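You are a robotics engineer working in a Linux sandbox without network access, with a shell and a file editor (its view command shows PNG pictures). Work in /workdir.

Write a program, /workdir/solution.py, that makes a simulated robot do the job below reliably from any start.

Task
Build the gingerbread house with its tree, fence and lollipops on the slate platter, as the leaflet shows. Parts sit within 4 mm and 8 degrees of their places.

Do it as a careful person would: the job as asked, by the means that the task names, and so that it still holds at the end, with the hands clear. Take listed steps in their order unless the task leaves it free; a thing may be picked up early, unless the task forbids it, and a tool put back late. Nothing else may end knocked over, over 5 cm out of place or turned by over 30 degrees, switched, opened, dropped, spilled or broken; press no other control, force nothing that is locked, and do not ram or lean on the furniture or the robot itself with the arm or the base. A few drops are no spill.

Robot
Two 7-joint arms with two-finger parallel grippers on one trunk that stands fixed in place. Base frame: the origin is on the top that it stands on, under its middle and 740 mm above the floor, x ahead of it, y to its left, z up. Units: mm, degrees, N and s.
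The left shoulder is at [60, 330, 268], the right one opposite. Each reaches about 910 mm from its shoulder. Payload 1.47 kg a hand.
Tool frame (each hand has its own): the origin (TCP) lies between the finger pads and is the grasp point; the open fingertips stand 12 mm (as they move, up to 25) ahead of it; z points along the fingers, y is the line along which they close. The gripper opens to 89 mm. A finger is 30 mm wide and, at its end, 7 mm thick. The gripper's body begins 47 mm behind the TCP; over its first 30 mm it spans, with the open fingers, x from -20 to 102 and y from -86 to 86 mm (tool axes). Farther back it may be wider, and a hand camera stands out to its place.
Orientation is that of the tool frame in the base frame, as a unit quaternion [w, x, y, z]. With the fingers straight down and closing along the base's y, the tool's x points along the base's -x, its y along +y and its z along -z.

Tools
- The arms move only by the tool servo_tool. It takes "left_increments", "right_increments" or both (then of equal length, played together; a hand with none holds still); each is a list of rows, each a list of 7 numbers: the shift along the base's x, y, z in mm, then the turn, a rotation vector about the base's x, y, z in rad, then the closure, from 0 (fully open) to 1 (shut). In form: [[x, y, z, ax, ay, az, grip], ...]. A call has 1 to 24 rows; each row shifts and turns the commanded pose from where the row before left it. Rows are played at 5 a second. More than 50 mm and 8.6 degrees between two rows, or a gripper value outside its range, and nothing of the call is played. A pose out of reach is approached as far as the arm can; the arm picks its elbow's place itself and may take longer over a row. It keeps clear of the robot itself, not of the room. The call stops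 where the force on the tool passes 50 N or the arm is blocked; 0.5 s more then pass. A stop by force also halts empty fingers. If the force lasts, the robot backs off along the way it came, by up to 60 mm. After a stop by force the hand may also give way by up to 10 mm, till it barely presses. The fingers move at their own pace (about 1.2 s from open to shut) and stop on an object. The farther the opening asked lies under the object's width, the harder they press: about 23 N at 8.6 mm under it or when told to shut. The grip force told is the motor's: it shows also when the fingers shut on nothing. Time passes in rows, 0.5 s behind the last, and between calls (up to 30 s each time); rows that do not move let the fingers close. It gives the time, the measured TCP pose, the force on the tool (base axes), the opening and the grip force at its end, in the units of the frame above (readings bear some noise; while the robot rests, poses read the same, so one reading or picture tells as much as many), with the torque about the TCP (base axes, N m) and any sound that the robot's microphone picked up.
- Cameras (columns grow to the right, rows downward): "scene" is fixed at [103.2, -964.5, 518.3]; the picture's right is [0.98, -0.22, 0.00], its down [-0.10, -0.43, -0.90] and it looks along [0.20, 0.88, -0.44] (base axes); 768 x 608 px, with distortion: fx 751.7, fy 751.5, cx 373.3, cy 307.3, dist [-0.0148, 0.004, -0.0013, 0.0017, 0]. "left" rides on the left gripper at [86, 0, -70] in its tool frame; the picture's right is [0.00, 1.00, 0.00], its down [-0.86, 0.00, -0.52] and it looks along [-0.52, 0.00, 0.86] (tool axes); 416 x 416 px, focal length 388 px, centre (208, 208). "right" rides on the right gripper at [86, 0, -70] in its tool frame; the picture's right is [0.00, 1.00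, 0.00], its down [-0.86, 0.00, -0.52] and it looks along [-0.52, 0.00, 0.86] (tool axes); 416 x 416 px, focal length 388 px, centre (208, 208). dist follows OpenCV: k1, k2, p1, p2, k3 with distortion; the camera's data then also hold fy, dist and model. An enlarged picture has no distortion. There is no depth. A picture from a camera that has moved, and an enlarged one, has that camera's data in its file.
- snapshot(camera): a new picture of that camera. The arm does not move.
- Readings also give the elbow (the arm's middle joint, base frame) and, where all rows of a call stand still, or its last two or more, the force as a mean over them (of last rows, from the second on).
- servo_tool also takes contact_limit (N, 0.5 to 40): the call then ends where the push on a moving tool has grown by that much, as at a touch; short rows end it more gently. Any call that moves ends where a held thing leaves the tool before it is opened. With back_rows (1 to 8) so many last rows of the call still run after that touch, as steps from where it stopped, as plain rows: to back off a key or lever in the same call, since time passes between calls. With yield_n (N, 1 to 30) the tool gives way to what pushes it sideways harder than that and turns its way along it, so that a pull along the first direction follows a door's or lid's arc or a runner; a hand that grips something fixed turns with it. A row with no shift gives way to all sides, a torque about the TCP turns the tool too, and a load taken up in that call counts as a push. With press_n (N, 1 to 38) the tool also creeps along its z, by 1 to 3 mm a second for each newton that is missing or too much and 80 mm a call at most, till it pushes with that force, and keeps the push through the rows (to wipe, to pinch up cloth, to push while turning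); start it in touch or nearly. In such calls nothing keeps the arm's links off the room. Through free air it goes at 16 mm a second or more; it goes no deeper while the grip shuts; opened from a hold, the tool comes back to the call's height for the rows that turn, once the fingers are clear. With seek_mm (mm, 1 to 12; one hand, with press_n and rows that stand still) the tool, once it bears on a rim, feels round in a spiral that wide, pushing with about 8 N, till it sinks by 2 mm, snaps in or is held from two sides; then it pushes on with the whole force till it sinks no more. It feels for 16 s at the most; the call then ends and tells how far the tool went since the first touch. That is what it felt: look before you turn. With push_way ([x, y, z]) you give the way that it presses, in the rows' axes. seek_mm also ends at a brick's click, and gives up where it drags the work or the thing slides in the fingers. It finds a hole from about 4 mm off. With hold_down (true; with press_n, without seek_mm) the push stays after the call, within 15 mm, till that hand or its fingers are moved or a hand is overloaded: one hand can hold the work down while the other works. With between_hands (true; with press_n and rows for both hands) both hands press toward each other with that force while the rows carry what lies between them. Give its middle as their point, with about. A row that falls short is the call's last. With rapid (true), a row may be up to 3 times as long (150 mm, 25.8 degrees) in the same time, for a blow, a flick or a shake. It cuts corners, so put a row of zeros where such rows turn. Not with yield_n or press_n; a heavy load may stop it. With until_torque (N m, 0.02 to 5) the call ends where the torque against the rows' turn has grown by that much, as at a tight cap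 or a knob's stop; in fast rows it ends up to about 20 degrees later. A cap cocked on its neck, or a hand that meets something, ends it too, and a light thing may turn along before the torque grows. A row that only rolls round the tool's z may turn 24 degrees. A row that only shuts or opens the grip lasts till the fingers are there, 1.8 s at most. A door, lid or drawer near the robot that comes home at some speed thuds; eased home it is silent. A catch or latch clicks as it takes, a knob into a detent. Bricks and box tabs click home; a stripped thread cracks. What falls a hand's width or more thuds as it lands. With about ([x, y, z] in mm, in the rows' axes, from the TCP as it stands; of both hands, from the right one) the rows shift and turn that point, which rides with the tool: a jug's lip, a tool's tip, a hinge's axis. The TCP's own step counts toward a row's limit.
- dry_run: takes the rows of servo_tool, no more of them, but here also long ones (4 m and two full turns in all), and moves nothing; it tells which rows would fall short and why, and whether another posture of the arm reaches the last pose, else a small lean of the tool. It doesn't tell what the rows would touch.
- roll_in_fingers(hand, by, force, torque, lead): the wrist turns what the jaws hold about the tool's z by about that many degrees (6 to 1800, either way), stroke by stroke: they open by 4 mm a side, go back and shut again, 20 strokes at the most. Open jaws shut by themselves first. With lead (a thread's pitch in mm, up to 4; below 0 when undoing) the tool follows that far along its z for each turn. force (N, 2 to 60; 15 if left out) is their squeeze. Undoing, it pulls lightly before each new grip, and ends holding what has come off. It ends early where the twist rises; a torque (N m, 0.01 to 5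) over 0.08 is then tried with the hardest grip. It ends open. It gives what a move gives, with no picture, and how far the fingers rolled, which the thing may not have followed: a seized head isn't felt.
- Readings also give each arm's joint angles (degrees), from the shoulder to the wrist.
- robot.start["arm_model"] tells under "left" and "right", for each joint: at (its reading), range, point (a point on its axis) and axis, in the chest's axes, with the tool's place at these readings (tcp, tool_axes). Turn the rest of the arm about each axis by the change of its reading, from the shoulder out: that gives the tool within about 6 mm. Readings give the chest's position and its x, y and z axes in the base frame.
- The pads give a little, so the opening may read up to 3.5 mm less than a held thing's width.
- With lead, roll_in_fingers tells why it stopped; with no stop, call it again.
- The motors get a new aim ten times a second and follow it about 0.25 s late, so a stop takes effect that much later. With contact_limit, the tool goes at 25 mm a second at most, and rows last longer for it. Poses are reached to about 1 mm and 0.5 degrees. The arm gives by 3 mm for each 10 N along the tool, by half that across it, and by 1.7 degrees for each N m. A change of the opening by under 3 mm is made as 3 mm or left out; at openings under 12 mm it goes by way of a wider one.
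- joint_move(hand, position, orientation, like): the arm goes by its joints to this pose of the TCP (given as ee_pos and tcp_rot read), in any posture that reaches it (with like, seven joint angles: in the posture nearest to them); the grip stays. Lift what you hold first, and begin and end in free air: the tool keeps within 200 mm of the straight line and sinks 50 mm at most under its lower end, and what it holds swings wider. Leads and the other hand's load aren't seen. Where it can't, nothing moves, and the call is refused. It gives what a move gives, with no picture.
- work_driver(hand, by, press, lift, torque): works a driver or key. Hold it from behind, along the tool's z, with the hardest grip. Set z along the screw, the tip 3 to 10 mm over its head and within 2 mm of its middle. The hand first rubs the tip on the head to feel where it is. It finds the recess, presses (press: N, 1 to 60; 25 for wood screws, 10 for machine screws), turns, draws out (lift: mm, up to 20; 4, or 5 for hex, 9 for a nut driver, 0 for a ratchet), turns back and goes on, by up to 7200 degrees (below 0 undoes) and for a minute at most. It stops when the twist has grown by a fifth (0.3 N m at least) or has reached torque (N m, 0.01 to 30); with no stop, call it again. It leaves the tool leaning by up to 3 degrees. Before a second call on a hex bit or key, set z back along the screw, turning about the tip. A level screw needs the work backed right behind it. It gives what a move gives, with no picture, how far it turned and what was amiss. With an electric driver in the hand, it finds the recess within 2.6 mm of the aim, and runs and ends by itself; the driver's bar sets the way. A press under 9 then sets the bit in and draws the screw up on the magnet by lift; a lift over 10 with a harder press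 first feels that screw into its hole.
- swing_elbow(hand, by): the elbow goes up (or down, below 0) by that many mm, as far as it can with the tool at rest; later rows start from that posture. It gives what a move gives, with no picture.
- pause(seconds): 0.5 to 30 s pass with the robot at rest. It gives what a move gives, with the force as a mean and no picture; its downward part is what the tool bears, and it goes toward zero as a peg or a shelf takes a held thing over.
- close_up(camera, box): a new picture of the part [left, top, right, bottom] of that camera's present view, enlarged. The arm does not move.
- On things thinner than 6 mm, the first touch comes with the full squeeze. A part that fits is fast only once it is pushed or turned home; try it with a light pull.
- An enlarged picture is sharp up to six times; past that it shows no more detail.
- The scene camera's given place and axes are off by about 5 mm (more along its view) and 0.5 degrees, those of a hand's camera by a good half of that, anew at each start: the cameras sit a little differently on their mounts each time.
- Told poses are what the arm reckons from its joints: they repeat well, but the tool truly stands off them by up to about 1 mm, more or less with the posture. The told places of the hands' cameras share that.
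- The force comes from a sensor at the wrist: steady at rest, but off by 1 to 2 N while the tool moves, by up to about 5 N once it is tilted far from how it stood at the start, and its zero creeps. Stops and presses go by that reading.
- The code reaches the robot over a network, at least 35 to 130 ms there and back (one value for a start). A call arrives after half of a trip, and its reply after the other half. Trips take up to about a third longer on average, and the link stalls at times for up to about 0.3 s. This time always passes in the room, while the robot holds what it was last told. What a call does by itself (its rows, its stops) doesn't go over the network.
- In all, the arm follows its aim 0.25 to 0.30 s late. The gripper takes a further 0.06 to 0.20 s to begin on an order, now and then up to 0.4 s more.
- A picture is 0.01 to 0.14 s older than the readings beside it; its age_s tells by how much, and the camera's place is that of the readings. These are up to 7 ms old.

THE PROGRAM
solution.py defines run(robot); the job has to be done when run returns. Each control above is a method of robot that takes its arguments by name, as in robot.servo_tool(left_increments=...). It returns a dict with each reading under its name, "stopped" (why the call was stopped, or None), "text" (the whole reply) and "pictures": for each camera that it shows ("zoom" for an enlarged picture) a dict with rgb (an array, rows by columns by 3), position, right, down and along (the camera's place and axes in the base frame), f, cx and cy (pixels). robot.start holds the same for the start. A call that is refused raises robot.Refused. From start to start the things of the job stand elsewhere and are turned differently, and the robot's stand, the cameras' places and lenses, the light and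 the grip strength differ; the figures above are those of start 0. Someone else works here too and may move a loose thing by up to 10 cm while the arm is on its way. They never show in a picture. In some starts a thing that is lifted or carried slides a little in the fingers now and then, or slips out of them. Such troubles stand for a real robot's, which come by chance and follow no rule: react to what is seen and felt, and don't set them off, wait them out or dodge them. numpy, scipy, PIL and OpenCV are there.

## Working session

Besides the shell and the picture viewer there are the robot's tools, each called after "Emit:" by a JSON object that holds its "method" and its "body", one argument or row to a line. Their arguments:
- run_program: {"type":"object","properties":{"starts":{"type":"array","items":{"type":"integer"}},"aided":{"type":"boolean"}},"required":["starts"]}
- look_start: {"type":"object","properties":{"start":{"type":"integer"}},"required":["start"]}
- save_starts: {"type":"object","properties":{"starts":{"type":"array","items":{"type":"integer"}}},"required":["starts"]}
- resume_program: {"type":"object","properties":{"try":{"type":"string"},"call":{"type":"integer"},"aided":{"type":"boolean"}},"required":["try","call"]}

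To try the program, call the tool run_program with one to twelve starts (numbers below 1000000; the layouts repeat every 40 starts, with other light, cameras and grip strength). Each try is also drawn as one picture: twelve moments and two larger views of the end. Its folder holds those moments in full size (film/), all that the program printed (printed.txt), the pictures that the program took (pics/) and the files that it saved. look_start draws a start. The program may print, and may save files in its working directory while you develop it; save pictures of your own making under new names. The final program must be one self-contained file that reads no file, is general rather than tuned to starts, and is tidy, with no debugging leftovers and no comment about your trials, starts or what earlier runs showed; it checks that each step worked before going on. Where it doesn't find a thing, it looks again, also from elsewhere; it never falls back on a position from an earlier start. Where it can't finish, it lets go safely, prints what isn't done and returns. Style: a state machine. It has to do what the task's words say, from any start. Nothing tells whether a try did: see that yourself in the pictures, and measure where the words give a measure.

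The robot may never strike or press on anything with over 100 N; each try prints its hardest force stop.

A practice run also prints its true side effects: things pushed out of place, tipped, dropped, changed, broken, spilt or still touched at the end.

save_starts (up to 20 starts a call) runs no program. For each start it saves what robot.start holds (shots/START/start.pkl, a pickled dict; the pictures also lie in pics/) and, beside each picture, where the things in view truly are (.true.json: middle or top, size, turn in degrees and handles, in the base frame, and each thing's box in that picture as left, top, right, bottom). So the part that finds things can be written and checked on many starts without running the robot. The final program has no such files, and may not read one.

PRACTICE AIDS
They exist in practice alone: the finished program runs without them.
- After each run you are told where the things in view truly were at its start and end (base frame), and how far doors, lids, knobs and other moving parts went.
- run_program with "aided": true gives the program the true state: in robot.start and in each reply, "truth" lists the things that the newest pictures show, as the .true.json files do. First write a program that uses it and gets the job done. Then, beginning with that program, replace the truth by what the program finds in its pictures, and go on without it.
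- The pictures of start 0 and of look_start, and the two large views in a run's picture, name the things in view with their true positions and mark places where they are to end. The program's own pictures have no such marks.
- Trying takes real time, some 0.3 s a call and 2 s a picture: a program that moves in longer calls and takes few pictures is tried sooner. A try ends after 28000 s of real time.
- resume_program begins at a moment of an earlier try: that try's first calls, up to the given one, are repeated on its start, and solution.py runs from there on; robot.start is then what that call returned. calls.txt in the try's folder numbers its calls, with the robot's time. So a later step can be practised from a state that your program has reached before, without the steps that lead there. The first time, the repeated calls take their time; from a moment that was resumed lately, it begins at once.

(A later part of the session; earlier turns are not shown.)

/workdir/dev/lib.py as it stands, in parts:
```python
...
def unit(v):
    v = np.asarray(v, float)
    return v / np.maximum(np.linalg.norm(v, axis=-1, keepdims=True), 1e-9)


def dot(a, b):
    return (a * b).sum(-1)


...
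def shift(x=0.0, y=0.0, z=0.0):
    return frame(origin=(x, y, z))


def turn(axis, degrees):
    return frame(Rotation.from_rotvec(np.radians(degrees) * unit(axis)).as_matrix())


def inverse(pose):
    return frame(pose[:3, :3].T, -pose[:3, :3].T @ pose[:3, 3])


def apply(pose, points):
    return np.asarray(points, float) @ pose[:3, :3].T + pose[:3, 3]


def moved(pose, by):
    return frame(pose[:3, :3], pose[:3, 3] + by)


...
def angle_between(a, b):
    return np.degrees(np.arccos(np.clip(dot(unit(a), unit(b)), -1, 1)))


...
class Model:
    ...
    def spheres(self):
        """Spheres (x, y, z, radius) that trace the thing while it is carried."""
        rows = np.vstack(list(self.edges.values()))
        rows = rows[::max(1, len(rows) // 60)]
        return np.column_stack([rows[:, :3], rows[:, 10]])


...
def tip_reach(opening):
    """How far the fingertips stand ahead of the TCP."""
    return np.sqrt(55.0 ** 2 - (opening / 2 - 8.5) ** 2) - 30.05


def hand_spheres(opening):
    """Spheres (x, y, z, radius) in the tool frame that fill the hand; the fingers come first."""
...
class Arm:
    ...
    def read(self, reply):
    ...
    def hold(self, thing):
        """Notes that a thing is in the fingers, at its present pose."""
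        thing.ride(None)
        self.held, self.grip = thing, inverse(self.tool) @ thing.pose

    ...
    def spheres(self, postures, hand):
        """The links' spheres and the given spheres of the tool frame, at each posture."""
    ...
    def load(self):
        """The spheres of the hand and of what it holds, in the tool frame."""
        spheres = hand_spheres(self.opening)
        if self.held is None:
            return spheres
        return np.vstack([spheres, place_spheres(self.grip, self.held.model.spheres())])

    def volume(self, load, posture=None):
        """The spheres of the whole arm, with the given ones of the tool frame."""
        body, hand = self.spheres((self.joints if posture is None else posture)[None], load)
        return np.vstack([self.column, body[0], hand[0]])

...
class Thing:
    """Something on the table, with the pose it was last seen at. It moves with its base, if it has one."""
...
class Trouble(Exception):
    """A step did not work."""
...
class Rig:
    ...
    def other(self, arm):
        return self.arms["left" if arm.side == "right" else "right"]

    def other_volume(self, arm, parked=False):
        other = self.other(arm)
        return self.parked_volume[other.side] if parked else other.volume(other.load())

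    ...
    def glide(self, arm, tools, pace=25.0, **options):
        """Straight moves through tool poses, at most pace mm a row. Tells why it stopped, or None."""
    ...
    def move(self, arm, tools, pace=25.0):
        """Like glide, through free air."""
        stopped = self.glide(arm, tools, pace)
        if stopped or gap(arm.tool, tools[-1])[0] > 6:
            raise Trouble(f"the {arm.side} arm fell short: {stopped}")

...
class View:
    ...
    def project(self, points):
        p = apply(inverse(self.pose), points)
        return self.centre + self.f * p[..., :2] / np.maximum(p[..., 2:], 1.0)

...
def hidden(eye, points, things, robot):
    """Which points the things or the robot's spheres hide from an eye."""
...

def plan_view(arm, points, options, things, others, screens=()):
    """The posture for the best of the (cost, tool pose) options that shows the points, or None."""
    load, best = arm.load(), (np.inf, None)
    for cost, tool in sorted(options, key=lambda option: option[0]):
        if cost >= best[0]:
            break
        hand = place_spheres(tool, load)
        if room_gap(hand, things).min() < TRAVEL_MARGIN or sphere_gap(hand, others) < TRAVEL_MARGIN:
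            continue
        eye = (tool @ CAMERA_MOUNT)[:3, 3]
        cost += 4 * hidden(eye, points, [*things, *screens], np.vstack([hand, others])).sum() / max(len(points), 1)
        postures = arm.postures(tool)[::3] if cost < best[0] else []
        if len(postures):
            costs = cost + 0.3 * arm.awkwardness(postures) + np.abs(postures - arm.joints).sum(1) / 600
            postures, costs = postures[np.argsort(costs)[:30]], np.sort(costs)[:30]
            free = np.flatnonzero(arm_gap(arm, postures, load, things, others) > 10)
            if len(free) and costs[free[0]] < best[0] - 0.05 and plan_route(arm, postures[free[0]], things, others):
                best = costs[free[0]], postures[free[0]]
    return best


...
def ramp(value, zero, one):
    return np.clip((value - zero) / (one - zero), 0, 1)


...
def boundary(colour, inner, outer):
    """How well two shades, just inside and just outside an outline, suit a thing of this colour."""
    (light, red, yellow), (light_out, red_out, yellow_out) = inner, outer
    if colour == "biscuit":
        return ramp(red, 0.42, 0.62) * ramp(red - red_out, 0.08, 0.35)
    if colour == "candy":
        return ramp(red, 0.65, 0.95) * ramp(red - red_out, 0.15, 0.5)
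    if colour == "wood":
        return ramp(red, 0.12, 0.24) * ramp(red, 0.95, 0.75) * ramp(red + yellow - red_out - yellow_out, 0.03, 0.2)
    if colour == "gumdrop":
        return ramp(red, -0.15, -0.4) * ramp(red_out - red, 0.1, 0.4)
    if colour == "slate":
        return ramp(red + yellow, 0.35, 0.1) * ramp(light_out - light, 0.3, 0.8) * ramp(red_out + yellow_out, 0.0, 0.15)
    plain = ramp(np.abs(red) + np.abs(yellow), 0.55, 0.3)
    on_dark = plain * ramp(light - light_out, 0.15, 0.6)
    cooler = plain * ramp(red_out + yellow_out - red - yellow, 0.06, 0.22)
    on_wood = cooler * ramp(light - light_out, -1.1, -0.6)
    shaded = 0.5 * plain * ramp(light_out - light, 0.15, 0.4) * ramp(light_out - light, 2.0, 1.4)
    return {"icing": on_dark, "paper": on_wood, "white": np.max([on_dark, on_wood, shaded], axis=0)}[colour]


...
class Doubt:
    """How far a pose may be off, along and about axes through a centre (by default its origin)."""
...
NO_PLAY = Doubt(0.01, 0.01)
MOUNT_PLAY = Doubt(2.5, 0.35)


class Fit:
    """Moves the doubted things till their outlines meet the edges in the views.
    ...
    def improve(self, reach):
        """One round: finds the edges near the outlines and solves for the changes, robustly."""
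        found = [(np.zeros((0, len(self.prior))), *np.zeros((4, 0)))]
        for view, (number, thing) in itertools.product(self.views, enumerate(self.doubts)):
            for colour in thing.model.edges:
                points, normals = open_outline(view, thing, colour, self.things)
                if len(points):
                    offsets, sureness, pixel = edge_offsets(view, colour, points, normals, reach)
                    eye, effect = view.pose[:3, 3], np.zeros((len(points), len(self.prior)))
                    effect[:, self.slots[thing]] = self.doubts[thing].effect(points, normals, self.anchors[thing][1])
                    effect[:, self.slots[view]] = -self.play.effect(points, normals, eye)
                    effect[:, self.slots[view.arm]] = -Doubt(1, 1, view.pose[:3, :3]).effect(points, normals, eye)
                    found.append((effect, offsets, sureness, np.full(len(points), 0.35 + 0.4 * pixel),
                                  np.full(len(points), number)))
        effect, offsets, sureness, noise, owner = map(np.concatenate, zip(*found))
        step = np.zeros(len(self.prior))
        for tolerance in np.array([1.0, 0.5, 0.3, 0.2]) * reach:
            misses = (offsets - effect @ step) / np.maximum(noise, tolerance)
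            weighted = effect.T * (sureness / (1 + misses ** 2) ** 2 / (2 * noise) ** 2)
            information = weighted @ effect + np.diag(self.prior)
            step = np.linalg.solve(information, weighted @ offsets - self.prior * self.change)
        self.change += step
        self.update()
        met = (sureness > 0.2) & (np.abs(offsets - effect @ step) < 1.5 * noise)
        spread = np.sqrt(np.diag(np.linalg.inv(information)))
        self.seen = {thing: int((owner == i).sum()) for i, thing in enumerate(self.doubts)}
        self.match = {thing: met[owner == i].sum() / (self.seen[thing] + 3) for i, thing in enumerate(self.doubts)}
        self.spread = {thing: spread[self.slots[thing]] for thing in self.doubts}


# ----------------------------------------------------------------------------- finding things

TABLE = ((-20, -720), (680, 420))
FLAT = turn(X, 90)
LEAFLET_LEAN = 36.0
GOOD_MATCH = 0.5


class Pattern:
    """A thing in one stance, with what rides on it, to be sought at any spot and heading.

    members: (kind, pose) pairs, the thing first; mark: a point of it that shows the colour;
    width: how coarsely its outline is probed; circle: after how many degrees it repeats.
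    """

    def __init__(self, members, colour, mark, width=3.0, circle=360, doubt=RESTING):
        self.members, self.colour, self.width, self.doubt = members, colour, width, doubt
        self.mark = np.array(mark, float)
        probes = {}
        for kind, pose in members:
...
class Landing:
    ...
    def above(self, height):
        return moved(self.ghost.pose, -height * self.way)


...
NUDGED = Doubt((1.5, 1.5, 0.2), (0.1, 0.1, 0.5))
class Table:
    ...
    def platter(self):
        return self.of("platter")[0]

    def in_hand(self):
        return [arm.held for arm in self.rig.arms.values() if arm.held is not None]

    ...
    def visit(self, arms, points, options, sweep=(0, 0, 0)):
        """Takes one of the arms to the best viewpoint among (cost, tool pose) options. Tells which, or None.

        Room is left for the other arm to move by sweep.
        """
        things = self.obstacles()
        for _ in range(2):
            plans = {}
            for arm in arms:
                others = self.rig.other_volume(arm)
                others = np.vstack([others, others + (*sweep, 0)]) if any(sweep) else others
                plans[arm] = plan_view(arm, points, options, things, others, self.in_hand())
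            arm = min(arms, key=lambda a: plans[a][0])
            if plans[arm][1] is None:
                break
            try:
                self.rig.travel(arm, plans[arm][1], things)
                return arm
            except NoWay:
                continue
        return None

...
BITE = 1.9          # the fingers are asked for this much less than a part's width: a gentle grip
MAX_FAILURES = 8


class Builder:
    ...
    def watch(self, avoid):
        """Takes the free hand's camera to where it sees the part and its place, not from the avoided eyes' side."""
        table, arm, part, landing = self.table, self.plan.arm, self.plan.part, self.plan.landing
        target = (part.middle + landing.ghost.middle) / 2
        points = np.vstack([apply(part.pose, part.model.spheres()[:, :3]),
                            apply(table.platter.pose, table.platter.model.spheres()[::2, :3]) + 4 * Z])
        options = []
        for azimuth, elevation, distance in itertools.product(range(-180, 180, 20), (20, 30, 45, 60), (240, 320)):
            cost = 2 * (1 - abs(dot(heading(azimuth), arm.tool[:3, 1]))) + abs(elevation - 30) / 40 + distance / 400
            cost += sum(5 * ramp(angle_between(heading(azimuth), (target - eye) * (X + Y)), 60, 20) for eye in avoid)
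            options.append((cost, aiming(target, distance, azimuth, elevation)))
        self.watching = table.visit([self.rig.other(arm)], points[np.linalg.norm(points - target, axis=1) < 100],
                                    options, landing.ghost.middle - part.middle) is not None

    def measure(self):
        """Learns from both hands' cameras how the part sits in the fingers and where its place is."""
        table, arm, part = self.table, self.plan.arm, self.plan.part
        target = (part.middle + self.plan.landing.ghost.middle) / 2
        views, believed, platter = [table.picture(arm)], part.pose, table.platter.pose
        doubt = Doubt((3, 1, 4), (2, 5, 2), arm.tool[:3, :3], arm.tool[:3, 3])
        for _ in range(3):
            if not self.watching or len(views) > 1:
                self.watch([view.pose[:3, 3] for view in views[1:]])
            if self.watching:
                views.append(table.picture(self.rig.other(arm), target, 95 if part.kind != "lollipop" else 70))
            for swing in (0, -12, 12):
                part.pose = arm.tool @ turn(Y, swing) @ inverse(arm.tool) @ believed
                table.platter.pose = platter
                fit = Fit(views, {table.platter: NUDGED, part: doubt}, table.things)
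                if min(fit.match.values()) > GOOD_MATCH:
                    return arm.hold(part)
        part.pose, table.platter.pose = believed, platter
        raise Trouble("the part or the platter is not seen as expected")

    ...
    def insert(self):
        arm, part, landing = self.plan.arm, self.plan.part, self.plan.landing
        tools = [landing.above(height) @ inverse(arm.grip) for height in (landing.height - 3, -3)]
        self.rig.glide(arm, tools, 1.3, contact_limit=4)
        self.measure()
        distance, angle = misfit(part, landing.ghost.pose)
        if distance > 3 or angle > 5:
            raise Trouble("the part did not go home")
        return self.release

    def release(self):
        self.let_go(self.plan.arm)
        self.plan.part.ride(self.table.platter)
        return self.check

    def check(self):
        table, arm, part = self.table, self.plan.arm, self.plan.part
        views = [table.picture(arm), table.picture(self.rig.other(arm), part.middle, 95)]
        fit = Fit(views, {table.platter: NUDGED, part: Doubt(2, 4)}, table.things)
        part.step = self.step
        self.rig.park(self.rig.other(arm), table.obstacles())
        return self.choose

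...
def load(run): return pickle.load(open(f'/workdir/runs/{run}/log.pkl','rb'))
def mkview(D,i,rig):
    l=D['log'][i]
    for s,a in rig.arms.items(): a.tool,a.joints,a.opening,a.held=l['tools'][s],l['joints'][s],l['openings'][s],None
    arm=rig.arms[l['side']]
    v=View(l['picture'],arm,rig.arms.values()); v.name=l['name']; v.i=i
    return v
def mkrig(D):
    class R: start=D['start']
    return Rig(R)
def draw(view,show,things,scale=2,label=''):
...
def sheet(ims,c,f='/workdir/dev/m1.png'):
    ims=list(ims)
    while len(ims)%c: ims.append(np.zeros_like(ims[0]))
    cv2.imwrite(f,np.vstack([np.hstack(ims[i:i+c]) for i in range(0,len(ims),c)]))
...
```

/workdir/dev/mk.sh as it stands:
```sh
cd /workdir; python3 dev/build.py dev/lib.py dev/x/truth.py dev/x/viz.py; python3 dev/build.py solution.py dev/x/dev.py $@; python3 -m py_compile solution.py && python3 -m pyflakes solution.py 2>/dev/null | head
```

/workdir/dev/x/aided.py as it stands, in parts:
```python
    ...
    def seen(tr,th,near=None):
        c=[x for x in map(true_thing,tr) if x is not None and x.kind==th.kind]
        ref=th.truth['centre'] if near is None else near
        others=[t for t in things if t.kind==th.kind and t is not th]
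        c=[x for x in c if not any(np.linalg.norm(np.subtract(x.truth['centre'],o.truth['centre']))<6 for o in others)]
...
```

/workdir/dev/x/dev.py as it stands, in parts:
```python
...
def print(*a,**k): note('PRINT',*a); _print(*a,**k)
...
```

```bash
cd /workdir/dev; cp -r src src_bak2; python3 - <<'E'
import re
def sub(f,a,b,n=1):
    s=open(f).read(); assert s.count(a)>=1,(f,a); open(f,'w').write(s.replace(a,b) if n==0 else s.replace(a,b,n))
f='src/07_fit.py'
sub(f,'''def plan_view(arm, points, options, things, others, screens=()):
    """The posture for the best of the (cost, tool pose) options that shows the points, or None."""''','''def plan_view(arm, points, options, things, others, screens):
    """The cost and posture of the (cost, tool pose) option that best shows the points past the screening spheres."""''') if 'def plan_view' in open(f).read() else None
f='src/06_view.py'
sub(f,'''def plan_view(arm, points, options, things, others, screens=()):
    """The posture for the best of the (cost, tool pose) options that shows the points, or None."""''','''def plan_view(arm, points, options, things, others, screens):
    """The cost and posture of the (cost, tool pose) option that best shows the points past the screening spheres."""''')
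sub(f,'''cost += 4 * hidden(eye, points, [*things, *screens], np.vstack([hand, others])).sum() / max(len(points), 1)''','''cost += 6 * hidden(eye, points, things, np.vstack([hand, screens])).mean()''')
f='src/07_fit.py'
sub(f,'''    shaded = 0.5 * plain * ramp(light_out - light, 0.15, 0.4) * ramp(light_out - light, 2.0, 1.4)
''','''    shaded = 0.8 * ramp(np.abs(red) + np.abs(yellow), 0.85, 0.6) * ramp(light_out - light, 0.1, 0.3) \\
        * ramp(light_out - light, 2.0, 1.4)
''')
sub(f,'''        self.spread = {thing: spread[self.slots[thing]] for thing in self.doubts}
''','''        self.spread = {thing: spread[self.slots[thing]] for thing in self.doubts}
        self.poses = {thing: thing.pose for thing in self.doubts}


def best_fit(views, doubts, things, part, guesses):
    """Fits the doubted things from several guesses at the part's pose; the best fit stays."""
    def merit(fit):
        return (fit.match[part] - 0.3) * fit.seen[part]

    before, best = {thing: thing.pose for thing in doubts}, None
    for guess in guesses:
        for thing, pose in {**before, part: guess}.items():
            thing.pose = pose
        fit = Fit(views, doubts, things)
        if best is None or merit(fit) > merit(best) + 3:
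            best = fit
        if best.match[part] > SURE_MATCH:
            break
    for thing, pose in best.poses.items():
        thing.pose = pose
    return best
''')
sub(f,'''MOUNT_PLAY = Doubt(2.5, 0.35)
''','''MOUNT_PLAY = Doubt(2.5, 0.35)
GOOD_MATCH = 0.5
SURE_MATCH = 0.7
''')
sub('src/08_find.py','GOOD_MATCH = 0.5\n','')
f='src/10_stock.py'
sub(f,'''                others = self.rig.other_volume(arm)
                others = np.vstack([others, others + (*sweep, 0)]) if any(sweep) else others
                plans[arm] = plan_view(arm, points, options, things, others, self.in_hand())
''','''                other, others = self.rig.other(arm), self.rig.other_volume(arm)
                others = np.vstack([others, others + (*sweep, 0)]) if any(sweep) else others
                plans[arm] = plan_view(arm, points, options, things, others, other.volume(hand_spheres(other.opening)))
''')
f='src/11_machine.py'
sub(f,'''        points = np.vstack([apply(part.pose, part.model.spheres()[:, :3]),
                            apply(table.platter.pose, table.platter.model.spheres()[::2, :3]) + 4 * Z])
''','''        traced = part.model.spheres()[:, :3]
        beads = apply(table.platter.pose, table.platter.model.spheres()[::2, :3]) + 4 * Z
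        points = np.vstack([apply(part.pose, traced), apply(landing.above(4), traced[::2]),
                            beads[np.linalg.norm(beads - target, axis=1) < 100]])
''')
sub(f,'''        self.watching = table.visit([self.rig.other(arm)], points[np.linalg.norm(points - target, axis=1) < 100],
                                    options, landing.ghost.middle - part.middle) is not None
''','''        self.watching = table.visit([self.rig.other(arm)], points, options, landing.ghost.middle - part.middle) is not None
''')
sub(f,'''        doubt = Doubt((3, 1, 4), (2, 5, 2), arm.tool[:3, :3], arm.tool[:3, 3])
''','''        doubts = {table.platter: NUDGED, part: slipping(arm)}
''')
sub(f,'''            for swing in (0, -12, 12):
                part.pose = arm.tool @ turn(Y, swing) @ inverse(arm.tool) @ believed
                table.platter.pose = platter
                fit = Fit(views, {table.platter: NUDGED, part: doubt}, table.things)
                if min(fit.match.values()) > GOOD_MATCH:
                    return arm.hold(part)
        part.pose, table.platter.pose = believed, platter
''','''            fit = best_fit(views, doubts, table.things, part, slipped_poses(arm))
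            if min(fit.match.values()) > GOOD_MATCH and np.degrees(fit.spread[part][4]) < 1.2:
                return arm.hold(part)
            part.pose, table.platter.pose = believed, platter
''')
sub(f,'''            raise Trouble("the part did not go home")
        return self.release
''','''            raise Trouble("the part did not go home")
        return self.prop if part.kind == "lollipop" else self.release

    def prop(self):
        """Rests a lollipop's stem against the rim of its hole: let go upright, it would topple and skid askew."""
        arm, part, ghost = self.plan.arm, self.plan.part, self.plan.landing.ghost
        side = unit(np.cross(Z, arm.tool[:3, 1]))
        side *= -1 if dot(side, part.pose[:3, 2]) > 0 else 1
        raised = moved(arm.tool, 2 * Z)
        aside = moved(raised, (ghost.pose - part.pose)[:3, 3] * (X + Y) + RIM_OFFSET * side)
        self.rig.move(arm, [raised, aside], 1.0)
        self.rig.glide(arm, [moved(aside, -4 * Z)], 1.0, contact_limit=2)
        return self.release
''')
sub(f,'''MAX_FAILURES = 8
''','''RIM_OFFSET = 2.7    # how far off its hole's axis a lollipop's ball is when the stem leans a little on the rim
MAX_FAILURES = 8


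def grip_frame(arm):
    """The tool's axes at the middle of the fingertips' pads."""
    return arm.tool @ shift(z=tip_reach(arm.opening) - 8)


def slipping(arm):
    """The doubt about a held part: it may slide and swing between the pads."""
    return Doubt((3, 1, 4), (2, 5, 2), arm.tool[:3, :3], grip_frame(arm)[:3, 3])


def slipped_poses(arm):
    """Guesses at the pose of a held part, the likeliest first."""
    pads = grip_frame(arm)
    slips = [turn(Y, swing) for swing in (0, -7, 7, -14, 14, -22, 22, -32, 32)]
    slips[3:3] = [shift(z=7), shift(-7), shift(7)]
    return [pads @ slip @ inverse(pads) @ arm.held.pose for slip in slips]
''')
sub(f,'''        fit = Fit(views, {table.platter: NUDGED, part: Doubt(2, 4)}, table.things)
        part.step''','''        fit = Fit(views, {table.platter: NUDGED, part: Doubt(2, 4)}, table.things)
        part.step''')
E
sh mk.sh; cat > t9.py <<'E'
from lib import *
# re-run lollipop measures offline and compare with truth
for run in sys.argv[1:]:
  D=load(run); rig=mkrig(D); seen=set()
  for n,F in enumerate(D['fits']):
    if F['state'] not in('align','insert') or F['things'][1][0]!='lollipop' or tuple(F['views']) in seen: continue
    seen.add(tuple(F['views']))
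    T=[Thing(k,p) for k,p in F['things']]; T[0].pose,T[1].pose=F['before']
    l=D['log'][F['views'][0]]
    for s,a in rig.arms.items(): a.correction=l['corr'][s]
    V=[mkview(D,i,rig) for i in F['views']]; arm=V[0].arm; arm.tool=l['tools'][arm.side]; arm.hold(T[1])
    t0=time.time(); fit=best_fit(V,{T[0]:NUDGED,T[1]:slipping(arm)},T,T[1],slipped_poses(arm)); arm.held=None
    tr=min([t for t in l['truth'] if 'lolli' in t['name']],key=lambda t:np.linalg.norm(t['centre']-T[1].middle))
    print(run,n,F['views'],'m%.2f/%d sp%.1f'%(fit.match[T[1]],fit.seen[T[1]],np.degrees(fit.spread[T[1]][4])),(T[1].middle-tr['centre']).round(1),'tilt %.0f vs %d'%(angle_between(T[1].pose[:3,2],Z),tr['tilt']),'%.1fs'%(time.time()-t0))
E
python3 t9.py 019_start0 019_start10 019_start3; python3 t9.py 019_start4 | head -10
```

```text
019_start0 52 [105, 106] m0.57/131 sp1.0 [0.3 0.3 0.3] tilt 3 vs 3 2.9s
019_start0 53 [107, 108] m0.58/127 sp1.1 [ 0.1 -0.2  0.4] tilt 1 vs 1 3.3s
019_start0 55 [109, 110] m0.54/125 sp1.1 [ 1.3 -1.8 -0. ] tilt 0 vs 8 3.0s
019_start0 57 [111, 112] m0.68/133 sp0.8 [-0.6  0.6  0.1] tilt 17 vs 17 2.9s
019_start0 60 [113, 114] m0.57/127 sp1.0 [-1.8  2.   0.6] tilt 15 vs 9 3.0s
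019_start0 62 [115, 116] m0.67/126 sp1.0 [-0.6  0.9  1.1] tilt 3 vs 3 3.0s
019_start0 65 [115, 116, 117] m0.67/189 sp0.9 [-0.4  1.1  1. ] tilt 3 vs 3 3.6s
019_start0 68 [115, 116, 117, 118] m0.70/265 sp0.7 [-0.5  1.1  1. ] tilt 4 vs 3 4.4s
019_start0 69 [119, 120] m0.72/154 sp1.0 [-0.5 -0.9  0.7] tilt 7 vs 8 0.7s
019_start0 70 [121, 122] m0.69/157 sp1.9 [-1.1 -0.   0.3] tilt 1 vs 2 2.8s
019_start0 71 [123, 124] m0.66/155 sp2.0 [-0.6 -0.   0.8] tilt 0 vs 1 2.8s
019_start0 72 [125, 126] m0.55/140 sp3.1 [ 2.2 -4.2  0.5] tilt 21 vs 1 3.5s
019_start0 75 [125, 126, 127] m0.56/162 sp2.6 [ 2.  -3.7  0.3] tilt 18 vs 1 4.2s
019_start0 78 [131, 132] m0.75/141 sp0.9 [-0.8 -0.4  0.4] tilt 2 vs 2 0.2s
019_start0 79 [133, 134] m0.72/138 sp0.9 [-0.9 -0.1  0.7] tilt 0 vs 1 0.2s
019_start0 80 [135, 136] m0.70/104 sp1.4 [-0.7  0.3 -0.8] tilt 0 vs 0 0.2s
019_start10 78 [126, 127] m0.71/86 sp1.8 [ 3.  -0.1 -0. ] tilt 4 vs 1 1.5s
019_start10 79 [128, 129] m0.62/91 sp1.3 [1.4 2.1 0.4] tilt 6 vs 2 2.2s
019_start10 82 [130, 131] m0.51/82 sp1.5 [ 1.7  0.8 -0.7] tilt 13 vs 9 2.0s
019_start10 84 [132, 133] m0.52/98 sp1.5 [-0.1  3.2  0.2] tilt 7 vs 5 2.2s
019_start10 86 [134, 135] m0.51/101 sp1.6 [1.4 7.3 0.5] tilt 7 vs 14 2.3s
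019_start10 87 [136, 137] m0.70/102 sp1.0 [ 2.6  0.1 -0.3] tilt 1 vs 1 2.3s
019_start10 90 [138, 139] m0.58/103 sp1.0 [ 2.   0.2 -0.6] tilt 1 vs 1 2.2s
019_start10 93 [138, 139, 140] m0.61/177 sp0.8 [ 0.8  0.7 -0.1] tilt 1 vs 1 3.1s
019_start10 94 [141, 142] m0.70/113 sp1.5 [0.4 0.9 1.1] tilt 0 vs 3 2.3s
019_start10 95 [143, 144] m0.69/101 sp1.8 [1.2 1.4 0.4] tilt 5 vs 3 2.3s
019_start10 98 [148, 149] m0.68/94 sp0.8 [ 2.  -0.2 -0.9] tilt 1 vs 5 2.2s
019_start10 99 [150, 151] m0.74/93 sp0.8 [ 2.8  0.2 -1.3] tilt 0 vs 5 0.2s
019_start10 100 [152, 153] m0.72/75 sp1.4 [ 1.1  1.2 -1.9] tilt 1 vs 1 0.2s
019_start3 83 [117, 118] m0.74/110 sp0.9 [ 0.7  1.  -0.4] tilt 1 vs 2 0.2s
019_start3 86 [117, 118, 119] m0.76/193 sp0.6 [ 0.7  1.  -0.1] tilt 2 vs 2 0.2s
019_start3 87 [120, 121] m0.76/116 sp1.1 [0.2 0.7 0.8] tilt 3 vs 3 0.2s
019_start3 88 [122, 123] m0.74/115 sp1.0 [-0.4  0.7  0.7] tilt 1 vs 3 0.2s
019_start3 89 [124, 125] m0.77/98 sp1.9 [-0.1  2.1  0.2] tilt 3 vs 2 0.2s
019_start4 58 [117, 118] m0.67/97 sp1.3 [ 1.4 -0.5 -0.9] tilt 2 vs 3 2.0s
019_start4 59 [119, 120] m0.67/101 sp1.2 [-0.8  2.7 -0.3] tilt 6 vs 7 2.0s
019_start4 60 [121, 122] m0.62/116 sp1.1 [-1.1  3.8 -0.9] tilt 6 vs 13 2.2s
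019_start4 61 [123, 124] m0.68/115 sp1.0 [-1.1  4.9  1.7] tilt 5 vs 14 2.3s
019_start4 62 [125, 126] m0.60/121 sp1.3 [-0.6  4.7 -0.9] tilt 5 vs 14 2.2s
019_start4 63 [127, 128] m0.70/68 sp2.4 [-0.8  5.8 -2.5] tilt 4 vs 22 0.2s
019_start4 64 [129, 130] m0.55/124 sp1.3 [-0.8  7.1  0.3] tilt 19 vs 10 2.1s
019_start4 65 [131, 132] m0.73/107 sp1.0 [-0.6  5.1 -1.6] tilt 6 vs 16 0.2s
019_start4 66 [133, 134] m0.72/64 sp2.2 [-0.8  5.9 -2.6] tilt 3 vs 22 0.2s
019_start4 67 [135, 136] m0.72/91 sp1.9 [ 4.  -0.  -0.5] tilt 20 vs 15 2.1s
```

```bash
cd /workdir/dev; cat > t9.py <<'E'
from lib import *
# re-run lollipop measures offline and draw: t9.py RUN:fit ...
ims=[]
for a in sys.argv[1:]:
    run,n=a.split(':'); D=load(run); rig=mkrig(D); F=D['fits'][int(n)]
    T=[Thing(k,p) for k,p in F['things']]; T[0].pose,T[1].pose=F['before']
    l=D['log'][F['views'][0]]
    for s,a in rig.arms.items(): a.correction=l['corr'][s]
    V=[mkview(D,i,rig) for i in F['views']]; arm=V[0].arm; arm.tool=l['tools'][arm.side]; arm.hold(T[1])
    fit=best_fit(V,{T[0]:NUDGED,T[1]:slipping(arm)},T,T[1],slipped_poses(arm)); arm.held=None
    for v in V[:2]:
        im=draw(v,T[1:2],T,2,''); c=(v.project(T[1].middle)*2).astype(int); c=np.clip(c,200,632)
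        im=im[c[1]-200:c[1]+200,c[0]-200:c[0]+200].copy(); cv2.putText(im,run+':'+n,(3,14),0,0.5,(255,255,0),1); ims.append(im)
sheet(ims,4)
E
python3 t9.py 019_start0:55 019_start0:72 019_start10:78 019_start10:99 019_start10:86 019_start4:65 && echo ok
```

```text
ok
```

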